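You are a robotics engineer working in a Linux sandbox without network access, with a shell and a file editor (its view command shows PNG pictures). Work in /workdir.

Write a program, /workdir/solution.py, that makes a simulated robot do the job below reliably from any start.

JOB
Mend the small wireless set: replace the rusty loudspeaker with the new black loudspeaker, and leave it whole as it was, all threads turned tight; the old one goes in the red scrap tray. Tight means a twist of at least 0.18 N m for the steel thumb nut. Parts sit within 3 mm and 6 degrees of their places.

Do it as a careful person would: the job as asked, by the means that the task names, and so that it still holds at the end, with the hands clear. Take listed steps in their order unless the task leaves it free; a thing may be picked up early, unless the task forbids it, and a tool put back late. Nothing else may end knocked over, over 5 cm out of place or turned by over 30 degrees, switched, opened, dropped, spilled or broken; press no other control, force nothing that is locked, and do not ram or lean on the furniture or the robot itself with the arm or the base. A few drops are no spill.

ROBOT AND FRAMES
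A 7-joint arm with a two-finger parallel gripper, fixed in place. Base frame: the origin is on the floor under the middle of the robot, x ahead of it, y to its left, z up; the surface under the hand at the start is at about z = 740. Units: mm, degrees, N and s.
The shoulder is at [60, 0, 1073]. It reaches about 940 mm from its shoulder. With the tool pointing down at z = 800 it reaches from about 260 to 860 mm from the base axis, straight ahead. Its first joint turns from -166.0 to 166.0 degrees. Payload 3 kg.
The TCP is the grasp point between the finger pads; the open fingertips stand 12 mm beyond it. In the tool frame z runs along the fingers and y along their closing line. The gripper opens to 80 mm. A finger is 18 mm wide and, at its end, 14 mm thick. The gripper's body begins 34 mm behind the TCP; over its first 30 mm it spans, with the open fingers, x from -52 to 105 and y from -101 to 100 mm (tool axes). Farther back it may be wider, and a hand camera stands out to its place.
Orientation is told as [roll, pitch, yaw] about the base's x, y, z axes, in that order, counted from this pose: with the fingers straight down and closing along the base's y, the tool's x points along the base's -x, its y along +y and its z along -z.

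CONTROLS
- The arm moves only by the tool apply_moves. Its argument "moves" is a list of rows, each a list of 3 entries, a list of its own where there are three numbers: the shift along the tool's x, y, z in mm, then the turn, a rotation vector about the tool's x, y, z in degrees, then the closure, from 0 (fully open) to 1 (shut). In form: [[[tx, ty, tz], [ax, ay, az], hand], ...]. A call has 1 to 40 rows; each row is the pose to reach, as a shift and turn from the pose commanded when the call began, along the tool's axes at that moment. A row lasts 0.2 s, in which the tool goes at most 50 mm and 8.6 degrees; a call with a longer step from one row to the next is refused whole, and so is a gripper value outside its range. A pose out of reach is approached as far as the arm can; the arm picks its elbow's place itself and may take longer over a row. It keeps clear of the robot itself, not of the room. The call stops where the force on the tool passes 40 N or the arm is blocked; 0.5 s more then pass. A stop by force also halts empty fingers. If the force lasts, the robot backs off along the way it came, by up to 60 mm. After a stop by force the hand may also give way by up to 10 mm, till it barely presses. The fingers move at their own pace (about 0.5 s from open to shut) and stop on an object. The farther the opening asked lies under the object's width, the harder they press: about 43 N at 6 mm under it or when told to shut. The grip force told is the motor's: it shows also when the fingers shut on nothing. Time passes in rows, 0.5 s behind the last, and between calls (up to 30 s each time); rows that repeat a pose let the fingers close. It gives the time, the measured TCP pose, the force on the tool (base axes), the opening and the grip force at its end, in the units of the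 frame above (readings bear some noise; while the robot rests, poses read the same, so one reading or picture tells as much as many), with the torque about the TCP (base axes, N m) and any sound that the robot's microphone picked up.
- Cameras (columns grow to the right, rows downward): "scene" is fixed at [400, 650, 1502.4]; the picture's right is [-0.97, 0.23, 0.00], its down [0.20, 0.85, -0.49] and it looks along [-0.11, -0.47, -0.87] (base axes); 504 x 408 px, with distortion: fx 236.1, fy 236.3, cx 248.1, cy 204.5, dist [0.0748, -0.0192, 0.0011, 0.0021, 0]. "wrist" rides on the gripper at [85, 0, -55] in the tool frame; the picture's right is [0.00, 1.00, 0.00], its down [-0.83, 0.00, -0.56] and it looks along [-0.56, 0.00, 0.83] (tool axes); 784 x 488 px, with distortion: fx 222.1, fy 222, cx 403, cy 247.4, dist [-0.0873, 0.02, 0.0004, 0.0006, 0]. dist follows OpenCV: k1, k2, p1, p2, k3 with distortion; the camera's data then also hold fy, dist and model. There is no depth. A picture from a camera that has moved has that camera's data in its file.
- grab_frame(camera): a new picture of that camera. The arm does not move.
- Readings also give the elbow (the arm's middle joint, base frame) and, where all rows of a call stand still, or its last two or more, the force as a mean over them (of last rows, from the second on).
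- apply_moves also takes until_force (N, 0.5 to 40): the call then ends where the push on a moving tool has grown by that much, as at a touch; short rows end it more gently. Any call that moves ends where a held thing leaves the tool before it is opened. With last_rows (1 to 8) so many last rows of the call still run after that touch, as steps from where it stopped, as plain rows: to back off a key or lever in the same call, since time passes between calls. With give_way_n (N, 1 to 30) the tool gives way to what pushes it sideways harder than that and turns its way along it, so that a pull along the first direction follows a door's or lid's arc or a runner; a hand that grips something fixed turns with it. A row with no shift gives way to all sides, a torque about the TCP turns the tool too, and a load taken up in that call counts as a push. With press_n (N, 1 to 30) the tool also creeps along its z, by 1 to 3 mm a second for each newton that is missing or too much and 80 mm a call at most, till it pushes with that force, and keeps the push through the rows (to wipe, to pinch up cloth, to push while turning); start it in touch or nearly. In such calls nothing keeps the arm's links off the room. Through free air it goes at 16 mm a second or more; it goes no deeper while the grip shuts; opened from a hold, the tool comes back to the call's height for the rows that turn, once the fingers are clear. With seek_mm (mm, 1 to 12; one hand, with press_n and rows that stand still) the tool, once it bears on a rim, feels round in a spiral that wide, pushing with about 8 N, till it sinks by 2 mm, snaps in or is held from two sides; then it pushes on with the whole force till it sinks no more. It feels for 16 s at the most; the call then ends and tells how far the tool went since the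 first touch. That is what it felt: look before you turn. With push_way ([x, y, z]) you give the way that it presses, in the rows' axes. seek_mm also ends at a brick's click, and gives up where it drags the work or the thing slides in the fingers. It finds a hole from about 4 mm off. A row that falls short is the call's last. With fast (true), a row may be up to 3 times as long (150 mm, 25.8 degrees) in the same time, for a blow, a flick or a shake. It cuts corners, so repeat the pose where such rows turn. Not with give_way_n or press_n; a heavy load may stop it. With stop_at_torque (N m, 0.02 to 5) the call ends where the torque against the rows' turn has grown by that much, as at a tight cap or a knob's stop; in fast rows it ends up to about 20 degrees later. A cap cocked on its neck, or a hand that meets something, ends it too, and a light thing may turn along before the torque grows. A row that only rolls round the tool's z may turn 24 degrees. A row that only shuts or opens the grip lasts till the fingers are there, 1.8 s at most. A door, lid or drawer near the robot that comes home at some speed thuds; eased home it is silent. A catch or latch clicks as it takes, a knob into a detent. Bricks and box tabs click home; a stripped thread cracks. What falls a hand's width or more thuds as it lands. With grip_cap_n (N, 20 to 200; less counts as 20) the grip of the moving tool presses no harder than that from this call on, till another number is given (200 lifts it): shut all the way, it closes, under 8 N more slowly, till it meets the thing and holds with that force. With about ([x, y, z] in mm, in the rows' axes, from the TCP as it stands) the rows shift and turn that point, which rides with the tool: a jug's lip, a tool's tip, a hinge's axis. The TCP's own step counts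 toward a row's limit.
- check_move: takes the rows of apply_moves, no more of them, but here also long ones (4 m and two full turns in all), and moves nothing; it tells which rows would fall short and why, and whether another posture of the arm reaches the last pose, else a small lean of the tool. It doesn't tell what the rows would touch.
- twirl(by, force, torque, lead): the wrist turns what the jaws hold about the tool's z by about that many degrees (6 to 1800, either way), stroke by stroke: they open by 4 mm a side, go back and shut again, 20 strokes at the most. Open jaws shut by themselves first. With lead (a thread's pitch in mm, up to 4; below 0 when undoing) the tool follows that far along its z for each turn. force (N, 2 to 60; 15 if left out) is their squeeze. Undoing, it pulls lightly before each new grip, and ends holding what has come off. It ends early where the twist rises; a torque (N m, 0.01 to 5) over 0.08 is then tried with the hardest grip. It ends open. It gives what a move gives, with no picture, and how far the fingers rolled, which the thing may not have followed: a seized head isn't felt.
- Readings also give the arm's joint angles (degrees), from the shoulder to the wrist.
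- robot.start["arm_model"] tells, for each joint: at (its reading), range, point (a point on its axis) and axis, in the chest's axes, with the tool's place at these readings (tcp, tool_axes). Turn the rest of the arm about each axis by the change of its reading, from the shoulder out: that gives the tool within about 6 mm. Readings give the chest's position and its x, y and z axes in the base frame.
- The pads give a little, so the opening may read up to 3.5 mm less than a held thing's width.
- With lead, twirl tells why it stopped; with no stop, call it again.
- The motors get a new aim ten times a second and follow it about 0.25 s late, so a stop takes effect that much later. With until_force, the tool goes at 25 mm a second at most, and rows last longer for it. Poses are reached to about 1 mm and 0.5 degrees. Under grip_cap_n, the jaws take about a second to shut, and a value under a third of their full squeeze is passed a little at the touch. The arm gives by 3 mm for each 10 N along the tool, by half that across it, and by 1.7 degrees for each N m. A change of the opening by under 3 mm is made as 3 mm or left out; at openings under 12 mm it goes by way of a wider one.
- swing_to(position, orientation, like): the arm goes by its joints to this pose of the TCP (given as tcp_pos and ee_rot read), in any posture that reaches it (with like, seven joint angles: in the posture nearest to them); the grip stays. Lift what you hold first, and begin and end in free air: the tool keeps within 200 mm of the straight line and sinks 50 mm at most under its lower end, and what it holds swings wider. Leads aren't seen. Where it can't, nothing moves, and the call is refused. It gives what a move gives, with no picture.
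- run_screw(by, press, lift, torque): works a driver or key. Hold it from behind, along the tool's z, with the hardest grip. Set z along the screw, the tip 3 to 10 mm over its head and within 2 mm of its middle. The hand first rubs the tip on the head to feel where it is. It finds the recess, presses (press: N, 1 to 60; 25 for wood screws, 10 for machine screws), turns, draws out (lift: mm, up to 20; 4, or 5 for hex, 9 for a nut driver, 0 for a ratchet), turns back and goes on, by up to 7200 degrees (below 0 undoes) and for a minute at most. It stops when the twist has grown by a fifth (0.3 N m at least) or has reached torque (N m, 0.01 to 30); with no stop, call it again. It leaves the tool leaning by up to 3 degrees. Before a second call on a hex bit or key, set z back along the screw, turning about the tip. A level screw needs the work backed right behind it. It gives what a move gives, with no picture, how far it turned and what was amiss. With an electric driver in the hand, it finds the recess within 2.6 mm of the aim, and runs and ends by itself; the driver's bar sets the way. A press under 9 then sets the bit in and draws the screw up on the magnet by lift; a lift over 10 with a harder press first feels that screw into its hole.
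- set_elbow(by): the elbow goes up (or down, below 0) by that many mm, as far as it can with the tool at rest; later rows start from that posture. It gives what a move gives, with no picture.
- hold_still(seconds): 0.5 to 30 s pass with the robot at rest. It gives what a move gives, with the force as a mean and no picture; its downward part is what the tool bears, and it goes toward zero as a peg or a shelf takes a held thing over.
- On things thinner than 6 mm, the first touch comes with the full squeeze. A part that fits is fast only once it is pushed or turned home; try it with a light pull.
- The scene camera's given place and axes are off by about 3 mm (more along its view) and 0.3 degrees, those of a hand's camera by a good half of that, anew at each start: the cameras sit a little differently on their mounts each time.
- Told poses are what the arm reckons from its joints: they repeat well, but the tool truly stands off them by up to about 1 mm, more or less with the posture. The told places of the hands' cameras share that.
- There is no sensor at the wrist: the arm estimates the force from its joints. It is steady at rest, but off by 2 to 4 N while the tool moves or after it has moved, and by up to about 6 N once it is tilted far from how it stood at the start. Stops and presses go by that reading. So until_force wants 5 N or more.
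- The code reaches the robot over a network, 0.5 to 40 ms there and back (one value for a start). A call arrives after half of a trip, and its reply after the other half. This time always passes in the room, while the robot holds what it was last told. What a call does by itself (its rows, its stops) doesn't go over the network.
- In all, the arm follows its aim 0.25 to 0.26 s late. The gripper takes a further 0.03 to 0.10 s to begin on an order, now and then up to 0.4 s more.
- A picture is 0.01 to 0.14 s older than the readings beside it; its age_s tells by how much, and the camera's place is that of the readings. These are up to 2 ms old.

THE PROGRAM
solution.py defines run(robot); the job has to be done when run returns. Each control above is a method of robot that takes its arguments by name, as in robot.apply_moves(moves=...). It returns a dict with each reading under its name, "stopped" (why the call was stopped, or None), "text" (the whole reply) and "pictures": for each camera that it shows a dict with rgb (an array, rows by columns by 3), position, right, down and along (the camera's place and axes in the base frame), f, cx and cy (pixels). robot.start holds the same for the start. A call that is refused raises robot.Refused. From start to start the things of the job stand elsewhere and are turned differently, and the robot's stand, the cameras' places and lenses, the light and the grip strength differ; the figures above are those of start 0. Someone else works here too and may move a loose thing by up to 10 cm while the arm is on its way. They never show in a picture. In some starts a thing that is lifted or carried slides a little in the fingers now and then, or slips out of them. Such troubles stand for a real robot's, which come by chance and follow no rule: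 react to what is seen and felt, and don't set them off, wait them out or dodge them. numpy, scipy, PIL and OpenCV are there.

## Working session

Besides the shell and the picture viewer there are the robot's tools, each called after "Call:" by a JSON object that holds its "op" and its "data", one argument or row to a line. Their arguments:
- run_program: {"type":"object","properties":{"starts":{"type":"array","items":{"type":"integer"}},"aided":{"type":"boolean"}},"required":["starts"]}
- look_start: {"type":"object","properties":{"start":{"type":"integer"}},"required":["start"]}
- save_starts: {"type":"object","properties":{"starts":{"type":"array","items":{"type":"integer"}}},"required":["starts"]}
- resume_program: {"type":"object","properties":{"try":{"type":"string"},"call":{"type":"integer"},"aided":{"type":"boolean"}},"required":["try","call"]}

Start 0 reads:
t: 0.0
tcp_pos: [332.0, 450.5, 1054.5]
ee_rot: [-0.1, 0.0, 0.0]
wrist_force: [-0.1, 0.0, -0.1]
wrist_torque: [0.0, -0.01, 0.0]
grip_width: 80.0
finger_force: 0.1
joint angles: [58.6, -2.6, 0.2, 124.2, 0.0, 58.5, 58.9]
elbow: [94.8, 58.1, 1392.1]
chest position: [-0.0, 0.1, 1073.0]
chest axes: [[1.0, 0.0, 0.0], [0.0, 1.0, 0.0], [0.0, 0.0, 1.0]]
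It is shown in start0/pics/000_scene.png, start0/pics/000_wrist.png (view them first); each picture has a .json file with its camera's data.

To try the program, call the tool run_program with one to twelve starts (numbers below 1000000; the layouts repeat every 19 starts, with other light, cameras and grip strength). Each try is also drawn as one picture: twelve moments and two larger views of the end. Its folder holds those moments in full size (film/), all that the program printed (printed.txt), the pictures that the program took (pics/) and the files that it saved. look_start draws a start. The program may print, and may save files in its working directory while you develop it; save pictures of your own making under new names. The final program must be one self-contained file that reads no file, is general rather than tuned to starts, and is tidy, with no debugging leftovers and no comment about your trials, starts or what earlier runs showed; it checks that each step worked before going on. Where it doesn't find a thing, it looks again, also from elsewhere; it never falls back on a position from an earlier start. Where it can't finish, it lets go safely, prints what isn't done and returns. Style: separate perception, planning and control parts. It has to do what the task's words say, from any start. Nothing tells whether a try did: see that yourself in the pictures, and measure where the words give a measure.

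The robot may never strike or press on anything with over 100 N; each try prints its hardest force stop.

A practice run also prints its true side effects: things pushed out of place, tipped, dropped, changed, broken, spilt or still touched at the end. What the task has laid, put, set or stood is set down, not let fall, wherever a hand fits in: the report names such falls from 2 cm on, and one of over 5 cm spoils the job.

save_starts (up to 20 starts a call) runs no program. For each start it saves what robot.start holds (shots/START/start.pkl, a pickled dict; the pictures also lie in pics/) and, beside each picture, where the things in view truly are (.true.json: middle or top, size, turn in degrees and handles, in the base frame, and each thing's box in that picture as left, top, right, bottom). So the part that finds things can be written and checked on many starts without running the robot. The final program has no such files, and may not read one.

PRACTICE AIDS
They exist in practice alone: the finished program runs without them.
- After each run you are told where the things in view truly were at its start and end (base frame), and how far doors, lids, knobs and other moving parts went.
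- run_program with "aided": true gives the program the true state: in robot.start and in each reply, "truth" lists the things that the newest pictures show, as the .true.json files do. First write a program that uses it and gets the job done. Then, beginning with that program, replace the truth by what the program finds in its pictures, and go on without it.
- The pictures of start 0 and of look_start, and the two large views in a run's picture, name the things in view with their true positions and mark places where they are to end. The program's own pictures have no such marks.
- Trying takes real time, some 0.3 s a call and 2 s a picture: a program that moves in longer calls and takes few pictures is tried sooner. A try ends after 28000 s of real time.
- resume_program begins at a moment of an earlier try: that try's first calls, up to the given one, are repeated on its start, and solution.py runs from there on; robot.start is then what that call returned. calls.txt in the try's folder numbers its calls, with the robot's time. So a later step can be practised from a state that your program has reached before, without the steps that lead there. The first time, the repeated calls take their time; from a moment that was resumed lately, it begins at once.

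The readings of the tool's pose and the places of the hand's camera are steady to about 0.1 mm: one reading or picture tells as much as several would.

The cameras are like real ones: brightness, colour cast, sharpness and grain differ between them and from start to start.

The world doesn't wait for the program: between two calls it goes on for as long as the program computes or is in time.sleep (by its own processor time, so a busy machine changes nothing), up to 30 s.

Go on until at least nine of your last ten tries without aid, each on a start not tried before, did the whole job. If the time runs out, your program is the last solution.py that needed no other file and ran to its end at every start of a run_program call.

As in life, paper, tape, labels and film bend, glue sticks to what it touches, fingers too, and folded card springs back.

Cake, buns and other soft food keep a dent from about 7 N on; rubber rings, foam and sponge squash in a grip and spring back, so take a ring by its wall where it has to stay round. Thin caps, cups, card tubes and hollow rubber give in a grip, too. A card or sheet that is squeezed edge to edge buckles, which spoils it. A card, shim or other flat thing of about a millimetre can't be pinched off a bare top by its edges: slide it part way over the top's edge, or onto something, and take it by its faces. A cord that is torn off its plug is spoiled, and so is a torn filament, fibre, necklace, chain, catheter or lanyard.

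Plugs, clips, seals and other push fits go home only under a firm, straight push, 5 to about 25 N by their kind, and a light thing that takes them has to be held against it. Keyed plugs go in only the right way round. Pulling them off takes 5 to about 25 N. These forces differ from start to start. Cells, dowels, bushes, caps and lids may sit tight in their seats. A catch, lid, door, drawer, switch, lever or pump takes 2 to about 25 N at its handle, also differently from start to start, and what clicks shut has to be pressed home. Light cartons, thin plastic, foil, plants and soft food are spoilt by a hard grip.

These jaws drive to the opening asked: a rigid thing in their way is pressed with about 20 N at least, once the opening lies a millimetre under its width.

```bash
cd /workdir; ls -laR . | head -50; cat start0/pics/*.json; nproc; free -g; python3 -V; python3 -c "import cv2, scipy, numpy; print(cv2.__version__, scipy.__version__, numpy.__version__)"; pip list 2>/dev/null
```

```text
.:
total 16
drwxr-xr-x  4 agent agent 4096 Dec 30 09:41 .
drwxr-xr-x 22 root  root  4096 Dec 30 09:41 ..
drwxr-xr-x  2 agent agent 4096 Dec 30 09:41 pics
drwxr-xr-x  3 agent agent 4096 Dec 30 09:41 start0

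./pics:
total 8
drwxr-xr-x 2 agent agent 4096 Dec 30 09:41 .
drwxr-xr-x 4 agent agent 4096 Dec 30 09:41 ..

./start0:
total 12
drwxr-xr-x 3 agent agent 4096 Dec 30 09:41 .
drwxr-xr-x 4 agent agent 4096 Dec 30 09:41 ..
drwxr-xr-x 2 agent agent 4096 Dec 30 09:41 pics

./start0/pics:
total 776
drwxr-xr-x 2 agent agent   4096 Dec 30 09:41 .
drwxr-xr-x 3 agent agent   4096 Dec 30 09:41 ..
-rw-r--r-- 1 agent agent    272 Jan  1  1970 000_scene.json
-rw-r--r-- 1 agent agent 314352 Jan  1  1970 000_scene.png
-rw-r--r-- 1 agent agent    268 Jan  1  1970 000_wrist.json
-rw-r--r-- 1 agent agent 461513 Jan  1  1970 000_wrist.png
{"position": [400.0, 650.0, 1502.4], "right": [-0.9727, 0.2319, 0.0], "down": [0.2026, 0.8495, -0.4871], "along": [-0.113, -0.4738, -0.8734], "f": 236.1, "cx": 248.1, "cy": 204.5, "fy": 236.3, "dist": [0.0748, -0.0192, 0.0011, 0.0021, 0], "model": "radial", "age_s": 0.03}{"position": [246.3, 450.1, 1109.9], "right": [-0.0015, 1.0, -0.0004], "down": [0.8265, 0.0014, 0.563], "along": [0.563, 0.0005, -0.8265], "f": 222.1, "cx": 403.0, "cy": 247.4, "fy": 222.0, "dist": [-0.0873, 0.02, 0.0004, 0.0006, 0], "model": "radial", "age_s": 0.035}2
               total        used        free      shared  buff/cache   available
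Mem:               3           0           3           0           0           3
Swap:              0           0           0
Python 3.13.15
4.12.0 1.16.1 2.3.5
```

View /workdir/start0/pics/000_scene.png

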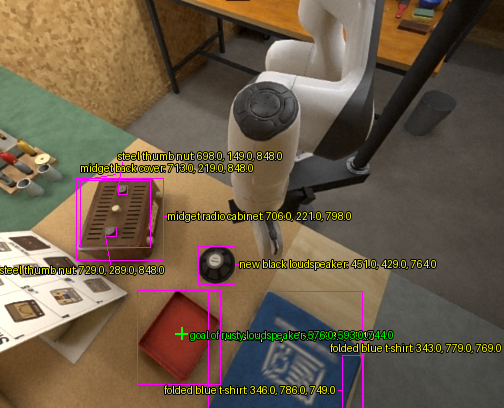

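View /workdir/start0/pics/000_wrist.png

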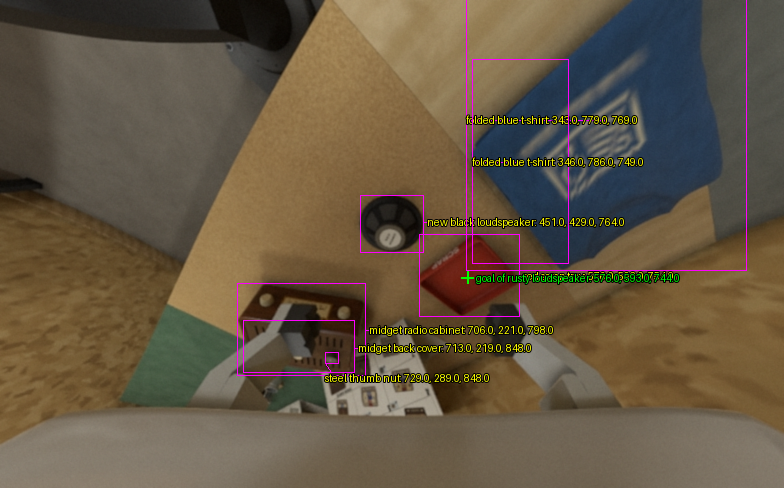

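Call:
{"op": "save_starts", "data": {
  "starts": [0,1,2,3,4,5,6,7,8,9,10,11,12,13,14,15,16,17,18]
}}

```text
shots/0: start.pkl, pics/000_scene.true.json, pics/000_wrist.true.json
shots/1: start.pkl, pics/000_scene.true.json, pics/000_wrist.true.json
shots/2: start.pkl, pics/000_scene.true.json, pics/000_wrist.true.json
shots/3: start.pkl, pics/000_scene.true.json, pics/000_wrist.true.json
shots/4: start.pkl, pics/000_scene.true.json, pics/000_wrist.true.json
shots/5: start.pkl, pics/000_scene.true.json, pics/000_wrist.true.json
shots/6: start.pkl, pics/000_scene.true.json, pics/000_wrist.true.json
shots/7: start.pkl, pics/000_scene.true.json, pics/000_wrist.true.json
shots/8: start.pkl, pics/000_scene.true.json, pics/000_wrist.true.json
shots/9: start.pkl, pics/000_scene.true.json, pics/000_wrist.true.json
shots/10: start.pkl, pics/000_scene.true.json, pics/000_wrist.true.json
shots/11: start.pkl, pics/000_scene.true.json, pics/000_wrist.true.json
shots/12: start.pkl, pics/000_scene.true.json, pics/000_wrist.true.json
shots/13: start.pkl, pics/000_scene.true.json, pics/000_wrist.true.json
shots/14: start.pkl, pics/000_scene.true.json, pics/000_wrist.true.json
shots/15: start.pkl, pics/000_scene.true.json, pics/000_wrist.true.json
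shots/16: start.pkl, pics/000_scene.true.json, pics/000_wrist.true.json
shots/17: start.pkl, pics/000_scene.true.json, pics/000_wrist.true.json
shots/18: start.pkl, pics/000_scene.true.json, pics/000_wrist.true.json
```

```bash
cd /workdir; ls -R shots | head -30; cat shots/0/pics/*.true.json
```

```text
shots:
0
1
10
11
12
13
14
15
16
17
18
2
3
4
5
6
7
8
9

shots/0:
pics
start.pkl

shots/0/pics:
000_scene.json
000_scene.png
000_scene.true.json
000_wrist.json
{"time_s": 0.0, "things": [{"name": "midget radio cabinet", "centre": [706.0, 221.0, 798.0], "size": [249.0, 194.0, 116.0], "yaw": -103.0, "tilt": 0, "foot_top_z": [740.0, 856.0], "box": [76, 178, 163, 260]}, {"name": "new black loudspeaker", "centre": [451.0, 429.0, 764.0], "size": [120.0, 120.0, 48.0], "yaw": -24.0, "tilt": 0, "foot_top_z": [740.0, 788.0], "box": [198, 246, 235, 284]}, {"name": "midget back cover", "centre": [713.0, 219.0, 848.0], "size": [227.0, 157.0, 23.0], "yaw": -103.0, "tilt": 0, "foot_top_z": [836.0, 859.0], "box": [80, 180, 150, 247]}, {"name": "steel thumb nut", "centre": [729.0, 289.0, 848.0], "size": [26.0, 26.0, 15.0], "yaw": -103.0, "tilt": 0, "foot_top_z": [840.0, 855.0], "box": [105, 227, 116, 236]}, {"name": "steel thumb nut", "centre": [698.0, 149.0, 848.0], "size": [26.0, 26.0, 15.0], "yaw": -103.0, "tilt": 0, "foot_top_z": [840.0, 855.0], "box": [118, 185, 127, 194]}, {"name": "red scrap tray", "top": [576.0, 593.0, 744.0], "size": [150.0, 150.0], "yaw": 135.0}, {"name": "red scrap tray", "centre": [576.0, 593.0, 754.0], "size": [160.0, 160.0, 28.0], "yaw": -45.0, "tilt": 0, "foot_top_z": [740.0, 768.0], "box": [137, 290, 220, 384]}, {"name": "folded blue t-shirt", "centre": [343.0, 779.0, 769.0], "size": [286.0, 372.0, 20.0], "yaw": -44.0, "tilt": 0, "foot_top_z": [756.0, 781.0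], "box": [208, 291, 362, 412]}, {"name": "folded blue t-shirt", "centre": [346.0, 786.0, 749.0], "size": [286.0, 372.0, 20.0], "yaw": -46.0, "tilt": 0, "foot_top_z": [736.0, 762.0], "box": [342, 355, 363, 412]}]}{"time_s": 0.0, "things": [{"name": "midget radio cabinet", "centre": [706.0, 221.0, 798.0], "size": [249.0, 194.0, 116.0], "yaw": -103.0, "tilt": 0, "foot_top_z": [740.0, 856.0], "box": [237, 283, 365, 375]}, {"name": "new black loudspeaker", "centre": [451.0, 429.0, 764.0], "size": [120.0, 120.0, 48.0], "yaw": -24.0, "tilt": 0, "foot_top_z": [740.0, 788.0], "box": [360, 195, 423, 252]}, {"name": "midget back cover", "centre": [713.0, 219.0, 848.0], "size": [227.0, 157.0, 23.0], "yaw": -103.0, "tilt": 0, "foot_top_z": [836.0, 859.0], "box": [243, 320, 354, 372]}, {"name": "steel thumb nut", "centre": [729.0, 289.0, 848.0], "size": [26.0, 26.0, 15.0], "yaw": -103.0, "tilt": 0, "foot_top_z": [840.0, 855.0], "box": [325, 352, 338, 363]}, {"name": "steel thumb nut", "centre": [698.0, 149.0, 848.0], "size": [26.0, 26.0, 15.0], "yaw": -103.0, "tilt": 0, "foot_top_z": [840.0, 855.0]}, {"name": "red scrap tray", "top": [576.0, 593.0, 744.0], "size": [150.0, 150.0], "yaw": 135.0}, {"name": "red scrap tray", "centre": [576.0, 593.0, 754.0], "size": [160.0, 160.0, 28.0], "yaw": -45.0, "tilt": 0, "foot_top_z": [740.0, 768.0], "box": [419, 234, 519, 316]}, {"name": "folded blue t-shirt", "centre": [343.0, 779.0, 769.0], "size": [286.0, 372.0, 20.0], "yaw": -44.0, "tilt": 0, "foot_top_z": [756.0, 781.0], "box": [466, -27, 746, 270]}, {"name": "folded blue t-shirt", "centre": [346.0, 786.0, 749.0], "size": [286.0, 372.0, 20.0], "yaw": -46.0, "tilt": 0, "foot_top_z": [736.0, 762.0], "box": [472, 59, 568, 263]}]}
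```

```bash
cd /workdir; cat > t1.py <<'E'
import pickle, json, numpy as np, cv2
np.set_printoptions(suppress=True, precision=2, linewidth=200)
s=pickle.load(open('shots/0/start.pkl','rb'))
for k,v in s.items():
    if k!='pictures': print(k,':',v)
for k,v in s['pictures'].items():
    print(k,{a:(b if a!='rgb' else b.shape) for a,b in v.items()})
for i in range(19):
    s=pickle.load(open(f'shots/{i}/start.pkl','rb'))
    print('---',i,s['tcp_pos'],s['ee_rot'],s['chest_position'] if 'chest_position' in s else '', s['pictures']['scene']['position'], s['pictures']['scene']['rgb'].shape, s['pictures']['wrist']['rgb'].shape, s['pictures']['scene']['f'], s['pictures']['wrist']['f'])
    seen=set()
    for c in ('scene','wrist'):
        for t in json.load(open(f'shots/{i}/pics/000_{c}.true.json'))['things']:
            key=(t['name'],str(t.get('centre')))
            if key in seen or 'centre' not in t: continue
            seen.add(key)
            print('   ',c[0],t['name'],t['centre'],t['size'],t['yaw'],t['foot_top_z'])
E
python3 t1.py
```

```text
stopped : None
text : t: 0.0
tcp_pos: [332.0, 450.5, 1054.5]
ee_rot: [-0.1, 0.0, 0.0]
wrist_force: [-0.1, 0.0, -0.1]
wrist_torque: [0.0, -0.01, 0.0]
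grip_width: 80.0
finger_force: 0.1
joint angles: [58.6, -2.6, 0.2, 124.2, 0.0, 58.5, 58.9]
elbow: [94.8, 58.1, 1392.1]
chest position: [-0.0, 0.1, 1073.0]
chest axes: [[1.0, 0.0, 0.0], [0.0, 1.0, 0.0], [0.0, 0.0, 1.0]]
t : 0.0
tcp_pos : [332.0, 450.5, 1054.5]
ee_rot : [-0.1, 0.0, 0.0]
wrist_force : [-0.1, 0.0, -0.1]
wrist_torque : [0.0, -0.01, 0.0]
grip_width : 80.0
finger_force : 0.1
joint angles : [58.6, -2.6, 0.2, 124.2, 0.0, 58.5, 58.9]
elbow : [94.8, 58.1, 1392.1]
chest position : [-0.0, 0.1, 1073.0]
chest axes : [[1.0, 0.0, 0.0], [0.0, 1.0, 0.0], [0.0, 0.0, 1.0]]
arm_model : {'at': [58.62, -2.62, 0.24, 124.21, -0.04, 58.46, 58.88], 'range': [[-164.0, 164.0], [-99.0, 99.0], [-164.0, 164.0], [6.0, 174.0], [-164.0, 164.0], [-33.0, 179.0], [-209.0, 119.0]], 'point': [[60.0, 0.0, 0.0], [60.0, 0.0, 0.0], [52.5, -12.3, 315.7], [95.1, 58.2, 319.4], [286.6, 375.2, 188.6], [286.6, 375.2, 188.6], [332.1, 450.4, 81.5]], 'axis': [[0.0, 0.0, 1.0], [-0.8538, 0.5207, 0.0], [-0.0238, -0.039, 0.999], [-0.8559, 0.5171, -0.0002], [0.4406, 0.7291, -0.5238], [-0.8561, 0.5168, -0.0008], [0.0003, -0.0011, -1.0]], 'slides': [False, False, False, False, False, False, False], 'tcp': [332.1, 450.3, -18.5], 'tool_axes': [[-1.0, -0.0002, -0.0003], [-0.0002, 1.0, -0.0011], [0.0003, -0.0011, -1.0]]}
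scene {'position': array([ 400. ,  650. , 1502.4]), 'right': array([-0.97,  0.23,  0.  ]), 'down': array([ 0.2 ,  0.85, -0.49]), 'along': array([-0.11, -0.47, -0.87]), 'f': 236.1, 'cx': 248.1, 'cy': 204.5, 'fy': 236.3, 'dist': array([ 0.07, -0.02,  0.  ,  0.  ,  0.  ]), 'model': 'radial', 'age_s': 0.03, 'rgb': (408, 504, 3)}
wrist {'position': array([ 246.3,  450.1, 1109.9]), 'right': array([-0.,  1., -0.]), 'down': array([0.83, 0.  , 0.56]), 'along': array([ 0.56,  0.  , -0.83]), 'f': 222.1, 'cx': 403.0, 'cy': 247.4, 'fy': 222.0, 'dist': array([-0.09,  0.02,  0.  ,  0.  ,  0.  ]), 'model': 'radial', 'age_s': 0.035, 'rgb': (488, 784, 3)}
--- 0 [332.0, 450.5, 1054.5] [-0.1, 0.0, 0.0]  [ 400.   650.  1502.4] (408, 504, 3) (488, 784, 3) 236.1 222.1
    s midget radio cabinet [706.0, 221.0, 798.0] [249.0, 194.0, 116.0] -103.0 [740.0, 856.0]
    s new black loudspeaker [451.0, 429.0, 764.0] [120.0, 120.0, 48.0] -24.0 [740.0, 788.0]
    s midget back cover [713.0, 219.0, 848.0] [227.0, 157.0, 23.0] -103.0 [836.0, 859.0]
    s steel thumb nut [729.0, 289.0, 848.0] [26.0, 26.0, 15.0] -103.0 [840.0, 855.0]
    s steel thumb nut [698.0, 149.0, 848.0] [26.0, 26.0, 15.0] -103.0 [840.0, 855.0]
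    s red scrap tray [576.0, 593.0, 754.0] [160.0, 160.0, 28.0] -45.0 [740.0, 768.0]
    s folded blue t-shirt [343.0, 779.0, 769.0] [286.0, 372.0, 20.0] -44.0 [756.0, 781.0]
    s folded blue t-shirt [346.0, 786.0, 749.0] [286.0, 372.0, 20.0] -46.0 [736.0, 762.0]
--- 1 [408.5, -102.4, 1125.9] [0.0, 0.0, 0.0]  [ 400.   650.  1502.4] (408, 504, 3) (488, 784, 3) 183.6 222.1
    s midget radio cabinet [604.0, 246.0, 798.0] [249.0, 194.0, 116.0] -93.0 [740.0, 856.0]
    s new black loudspeaker [407.0, 449.0, 764.0] [120.0, 120.0, 48.0] -86.0 [740.0, 788.0]
    s midget back cover [612.0, 245.0, 848.0] [227.0, 157.0, 23.0] -93.0 [836.0, 859.0]
    s steel thumb nut [616.0, 317.0, 848.0] [26.0, 26.0, 15.0] -93.0 [840.0, 855.0]
    s steel thumb nut [607.0, 173.0, 848.0] [26.0, 26.0, 15.0] -93.0 [840.0, 855.0]
--- 2 [219.7, 336.6, 1074.1] [0.0, 0.0, 0.0]  [  50.   650.  1502.4] (408, 504, 3) (488, 784, 3) 195.0 222.1
    s midget radio cabinet [648.0, 245.0, 798.0] [249.0, 194.0, 116.0] -81.0 [740.0, 856.0]
    s new black loudspeaker [414.0, 383.0, 764.0] [120.0, 120.0, 48.0] -72.0 [740.0, 788.0]
    s midget back cover [655.0, 246.0, 848.0] [227.0, 157.0, 23.0] -81.0 [836.0, 859.0]
    s steel thumb nut [645.0, 318.0, 848.0] [26.0, 26.0, 15.0] -81.0 [840.0, 855.0]
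    s steel thumb nut [666.0, 175.0, 848.0] [26.0, 26.0, 15.0] -81.0 [840.0, 855.0]
--- 3 [414.3, 30.3, 1125.7] [0.0, 0.1, 0.0]  [ 400.   500.  1502.4] (408, 504, 3) (488, 784, 3) 178.3 222.1
    s midget radio cabinet [607.0, 414.0, 798.0] [249.0, 194.0, 116.0] -52.0 [740.0, 856.0]
    s new black loudspeaker [331.0, 467.0, 764.0] [120.0, 120.0, 48.0] 104.0 [740.0, 788.0]
    s midget back cover [613.0, 419.0, 848.0] [227.0, 157.0, 23.0] -52.0 [836.0, 859.0]
    s steel thumb nut [568.0, 475.0, 848.0] [26.0, 26.0, 15.0] -52.0 [840.0, 855.0]
    s steel thumb nut [658.0, 363.0, 848.0] [26.0, 26.0, 15.0] -52.0 [840.0, 855.0]
--- 4 [327.9, 453.6, 1101.5] [0.0, 0.0, 0.0]  [ 400.   500.  1502.4] (408, 504, 3) (488, 784, 3) 171.2 222.1
    s midget radio cabinet [679.0, 211.0, 798.0] [249.0, 194.0, 116.0] -30.0 [740.0, 856.0]
    s new black loudspeaker [447.0, 363.0, 764.0] [120.0, 120.0, 48.0] 21.0 [740.0, 788.0]
    s midget back cover [683.0, 217.0, 848.0] [227.0, 157.0, 23.0] -30.0 [836.0, 859.0]
    s steel thumb nut [620.0, 253.0, 848.0] [26.0, 26.0, 15.0] -30.0 [840.0, 855.0]
    s steel thumb nut [745.0, 181.0, 848.0] [26.0, 26.0, 15.0] -30.0 [840.0, 855.0]
    s red scrap tray [540.0, 557.0, 754.0] [160.0, 160.0, 28.0] -45.0 [740.0, 768.0]
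    s folded blue t-shirt [308.0, 744.0, 769.0] [286.0, 372.0, 20.0] -44.0 [756.0, 781.0]
--- 5 [364.1, 316.5, 1115.8] [0.2, 0.0, -0.1]  [ 400.   650.  1502.4] (408, 504, 3) (488, 784, 3) 219.7 222.1
    s midget radio cabinet [761.0, 230.0, 798.0] [249.0, 194.0, 116.0] -69.0 [740.0, 856.0]
    s new black loudspeaker [520.0, 330.0, 764.0] [120.0, 120.0, 48.0] 130.0 [740.0, 788.0]
    s midget back cover [768.0, 233.0, 848.0] [227.0, 157.0, 23.0] -69.0 [836.0, 859.0]
    s steel thumb nut [742.0, 300.0, 848.0] [26.0, 26.0, 15.0] -69.0 [840.0, 855.0]
    s steel thumb nut [794.0, 166.0, 848.0] [26.0, 26.0, 15.0] -69.0 [840.0, 855.0]
--- 6 [381.3, 337.1, 1048.0] [0.0, 0.0, 0.0]  [ 400.  -500.  1502.4] (408, 504, 3) (488, 784, 3) 227.8 222.1
    s midget radio cabinet [767.0, 210.0, 798.0] [249.0, 194.0, 116.0] -68.0 [740.0, 856.0]
    s new black loudspeaker [491.0, 286.0, 764.0] [120.0, 120.0, 48.0] -113.0 [740.0, 788.0]
    s midget back cover [773.0, 213.0, 848.0] [227.0, 157.0, 23.0] -68.0 [836.0, 859.0]
    s steel thumb nut [746.0, 280.0, 848.0] [26.0, 26.0, 15.0] -68.0 [840.0, 855.0]
    s steel thumb nut [800.0, 146.0, 848.0] [26.0, 26.0, 15.0] -68.0 [840.0, 855.0]
    s red scrap tray [540.0, 557.0, 754.0] [160.0, 160.0, 28.0] -45.0 [740.0, 768.0]
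--- 7 [372.5, -130.2, 1111.3] [0.1, 0.2, 0.0]  [ 400.   650.  1502.4] (408, 504, 3) (488, 784, 3) 183.8 222.1
    s midget radio cabinet [771.0, 291.0, 798.0] [249.0, 194.0, 116.0] -62.0 [740.0, 856.0]
    s new black loudspeaker [405.0, 506.0, 764.0] [120.0, 120.0, 48.0] -86.0 [740.0, 788.0]
    s midget back cover [777.0, 295.0, 848.0] [227.0, 157.0, 23.0] -62.0 [836.0, 859.0]
    s steel thumb nut [743.0, 358.0, 848.0] [26.0, 26.0, 15.0] -62.0 [840.0, 855.0]
    s steel thumb nut [811.0, 231.0, 848.0] [26.0, 26.0, 15.0] -62.0 [840.0, 855.0]
--- 8 [406.4, 179.1, 1066.7] [0.0, 0.0, 0.0]  [ 400.   500.  1502.4] (408, 504, 3) (488, 784, 3) 186.1 222.1
    s midget radio cabinet [547.0, 220.0, 798.0] [249.0, 194.0, 116.0] -49.0 [740.0, 856.0]
    s new black loudspeaker [338.0, 501.0, 764.0] [120.0, 120.0, 48.0] 114.0 [740.0, 788.0]
    s midget back cover [552.0, 225.0, 848.0] [227.0, 157.0, 23.0] -49.0 [836.0, 859.0]
    s steel thumb nut [505.0, 279.0, 848.0] [26.0, 26.0, 15.0] -49.0 [840.0, 855.0]
    s steel thumb nut [600.0, 171.0, 848.0] [26.0, 26.0, 15.0] -49.0 [840.0, 855.0]
--- 9 [241.7, 437.0, 1064.8] [-0.1, 0.1, -0.1]  [ 400.   500.  1342.4] (408, 504, 3) (488, 784, 3) 169.2 222.1
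    s midget radio cabinet [725.0, 257.0, 798.0] [249.0, 194.0, 116.0] -47.0 [740.0, 856.0]
    s new black loudspeaker [308.0, 403.0, 764.0] [120.0, 120.0, 48.0] -165.0 [740.0, 788.0]
    s midget back cover [730.0, 262.0, 848.0] [227.0, 157.0, 23.0] -47.0 [836.0, 859.0]
    s steel thumb nut [682.0, 315.0, 848.0] [26.0, 26.0, 15.0] -47.0 [840.0, 855.0]
    s steel thumb nut [779.0, 210.0, 848.0] [26.0, 26.0, 15.0] -47.0 [840.0, 855.0]
    s red scrap tray [505.0, 593.0, 754.0] [160.0, 160.0, 28.0] -45.0 [740.0, 768.0]
    s folded blue t-shirt [273.0, 779.0, 769.0] [286.0, 372.0, 20.0] -44.0 [756.0, 781.0]
--- 10 [425.6, 356.8, 1090.5] [0.0, 0.0, 0.0]  [ 400.   650.  1342.4] (408, 504, 3) (488, 784, 3) 193.7 222.1
    s midget radio cabinet [624.0, 229.0, 798.0] [249.0, 194.0, 116.0] -109.0 [740.0, 856.0]
    s new black loudspeaker [338.0, 476.0, 764.0] [120.0, 120.0, 48.0] -5.0 [740.0, 788.0]
    s midget back cover [631.0, 227.0, 848.0] [227.0, 157.0, 23.0] -109.0 [836.0, 859.0]
    s steel thumb nut [654.0, 295.0, 848.0] [26.0, 26.0, 15.0] -109.0 [840.0, 855.0]
    s steel thumb nut [607.0, 159.0, 848.0] [26.0, 26.0, 15.0] -109.0 [840.0, 855.0]
    s red scrap tray [470.0, 628.0, 754.0] [160.0, 160.0, 28.0] -45.0 [740.0, 768.0]
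--- 11 [426.4, 75.3, 1043.3] [-0.2, 0.0, 0.2]  [ 400.   650.  1502.4] (408, 504, 3) (488, 784, 3) 233.5 222.1
    s midget radio cabinet [711.0, 159.0, 798.0] [249.0, 194.0, 116.0] -3.0 [740.0, 856.0]
    s new black loudspeaker [521.0, 340.0, 764.0] [120.0, 120.0, 48.0] 77.0 [740.0, 788.0]
    s midget back cover [712.0, 166.0, 848.0] [227.0, 157.0, 23.0] -3.0 [836.0, 859.0]
    s steel thumb nut [640.0, 170.0, 848.0] [26.0, 26.0, 15.0] -3.0 [840.0, 855.0]
    s steel thumb nut [784.0, 162.0, 848.0] [26.0, 26.0, 15.0] -3.0 [840.0, 855.0]
--- 12 [433.2, 293.1, 1031.5] [0.0, 0.0, 0.0]  [ 220.  -500.  1502.4] (408, 504, 3) (488, 784, 3) 189.3 222.1
    s midget radio cabinet [540.0, 187.0, 798.0] [249.0, 194.0, 116.0] -45.0 [740.0, 856.0]
    s new black loudspeaker [700.0, 360.0, 764.0] [120.0, 120.0, 48.0] -17.0 [740.0, 788.0]
    s midget back cover [545.0, 192.0, 848.0] [227.0, 157.0, 23.0] -45.0 [836.0, 859.0]
    s steel thumb nut [494.0, 243.0, 848.0] [26.0, 26.0, 15.0] -45.0 [840.0, 855.0]
    s steel thumb nut [596.0, 142.0, 848.0] [26.0, 26.0, 15.0] -45.0 [840.0, 855.0]
    s red scrap tray [576.0, 593.0, 754.0] [160.0, 160.0, 28.0] -45.0 [740.0, 768.0]
--- 13 [361.5, 185.8, 1122.4] [0.0, 0.0, -0.1]  [ 220.   650.  1342.4] (408, 504, 3) (488, 784, 3) 169.2 222.1
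    s midget radio cabinet [656.0, 393.0, 798.0] [249.0, 194.0, 116.0] 10.0 [740.0, 856.0]
    s new black loudspeaker [422.0, 544.0, 764.0] [120.0, 120.0, 48.0] 78.0 [740.0, 788.0]
    s midget back cover [655.0, 400.0, 848.0] [227.0, 157.0, 23.0] 10.0 [836.0, 859.0]
    s steel thumb nut [584.0, 388.0, 848.0] [26.0, 26.0, 15.0] 10.0 [840.0, 855.0]
    s steel thumb nut [726.0, 412.0, 848.0] [26.0, 26.0, 15.0] 10.0 [840.0, 855.0]
--- 14 [484.9, -207.9, 1129.6] [0.0, -0.1, 0.0]  [ 220.  -500.  1342.4] (408, 504, 3) (488, 784, 3) 185.7 222.1
    s midget radio cabinet [654.0, -214.0, 798.0] [249.0, 194.0, 116.0] -81.0 [740.0, 856.0]
    s new black loudspeaker [707.0, 63.0, 764.0] [120.0, 120.0, 48.0] -76.0 [740.0, 788.0]
    s midget back cover [661.0, -213.0, 848.0] [227.0, 157.0, 23.0] -81.0 [836.0, 859.0]
    s steel thumb nut [649.0, -142.0, 848.0] [26.0, 26.0, 15.0] -81.0 [840.0, 855.0]
    s steel thumb nut [672.0, -284.0, 848.0] [26.0, 26.0, 15.0] -81.0 [840.0, 855.0]
--- 15 [244.1, 413.7, 1051.3] [0.0, 0.0, 0.0]  [ 400.   500.  1502.4] (408, 504, 3) (488, 784, 3) 184.1 222.1
    s midget radio cabinet [506.0, 361.0, 798.0] [249.0, 194.0, 116.0] -42.0 [740.0, 856.0]
    s new black loudspeaker [293.0, 507.0, 764.0] [120.0, 120.0, 48.0] 162.0 [740.0, 788.0]
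    s midget back cover [511.0, 366.0, 848.0] [227.0, 157.0, 23.0] -42.0 [836.0, 859.0]
    s steel thumb nut [458.0, 414.0, 848.0] [26.0, 26.0, 15.0] -42.0 [840.0, 855.0]
    s steel thumb nut [565.0, 318.0, 848.0] [26.0, 26.0, 15.0] -42.0 [840.0, 855.0]
    s red scrap tray [434.0, 663.0, 754.0] [160.0, 160.0, 28.0] -45.0 [740.0, 768.0]
--- 16 [115.8, 433.6, 1119.4] [0.0, 0.0, 0.0]  [ 399.7  649.5 1501.3] (408, 504, 3) (488, 784, 3) 193.1 222.1
    s midget radio cabinet [609.0, 333.0, 798.0] [249.0, 194.0, 116.0] -75.0 [740.0, 856.0]
    s new black loudspeaker [361.0, 544.0, 764.0] [120.0, 120.0, 48.0] -76.0 [740.0, 788.0]
    s midget back cover [616.0, 335.0, 848.0] [227.0, 157.0, 23.0] -75.0 [836.0, 859.0]
    s steel thumb nut [597.0, 405.0, 848.0] [26.0, 26.0, 15.0] -75.0 [840.0, 855.0]
    s steel thumb nut [634.0, 265.0, 848.0] [26.0, 26.0, 15.0] -75.0 [840.0, 855.0]
--- 17 [401.3, 87.0, 1139.1] [0.0, 0.0, -0.1]  [  50.   500.  1342.4] (408, 504, 3) (488, 784, 3) 213.6 222.1
    s midget radio cabinet [575.0, 318.0, 798.0] [249.0, 194.0, 116.0] 2.0 [740.0, 856.0]
    s new black loudspeaker [331.0, 460.0, 764.0] [120.0, 120.0, 48.0] -62.0 [740.0, 788.0]
    s midget back cover [575.0, 325.0, 848.0] [227.0, 157.0, 23.0] 2.0 [836.0, 859.0]
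    s steel thumb nut [503.0, 323.0, 848.0] [26.0, 26.0, 15.0] 2.0 [840.0, 855.0]
    s steel thumb nut [647.0, 327.0, 848.0] [26.0, 26.0, 15.0] 2.0 [840.0, 855.0]
--- 18 [337.9, 446.4, 1072.8] [0.0, 0.0, 0.0]  [ 400.   650.  1502.4] (408, 504, 3) (488, 784, 3) 244.0 222.1
    s midget radio cabinet [706.0, 237.0, 798.0] [249.0, 194.0, 116.0] -13.0 [740.0, 856.0]
    s new black loudspeaker [383.0, 463.0, 764.0] [120.0, 120.0, 48.0] -152.0 [740.0, 788.0]
    s midget back cover [707.0, 244.0, 848.0] [227.0, 157.0, 23.0] -13.0 [836.0, 859.0]
    s steel thumb nut [637.0, 260.0, 848.0] [26.0, 26.0, 15.0] -13.0 [840.0, 855.0]
    s steel thumb nut [777.0, 227.0, 848.0] [26.0, 26.0, 15.0] -13.0 [840.0, 855.0]
    s red scrap tray [505.0, 663.0, 754.0] [160.0, 160.0, 28.0] -45.0 [740.0, 768.0]
```

```bash
cd /workdir; mkdir -p v; cat > t2.py <<'E'
import pickle, json, numpy as np, cv2
ims=[];ws=[]
for i in range(19):
    s=pickle.load(open(f'shots/{i}/start.pkl','rb'))
    im=s['pictures']['scene']['rgb'][:,:,::-1].copy()
    cv2.putText(im,str(i),(5,25),0,0.9,(0,255,255),2); ims.append(im)
    im=s['pictures']['wrist']['rgb'][:,:,::-1].copy()
    cv2.putText(im,str(i),(5,25),0,0.9,(0,255,255),2); ws.append(cv2.resize(im,None,fx=.64,fy=.64,interpolation=cv2.INTER_AREA))
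ims.append(ims[0]*0); ws.append(ws[0]*0)
cv2.imwrite('v/sa.png',np.vstack([np.hstack(ims[r*4:r*4+4]) for r in range(3)]))
cv2.imwrite('v/sb.png',np.vstack([np.hstack(ims[r*4:r*4+4]) for r in range(3,5)]))
cv2.imwrite('v/wa.png',np.vstack([np.hstack(ws[r*4:r*4+4]) for r in range(5)]))
E
python3 t2.py
```

```text
(no output)
```

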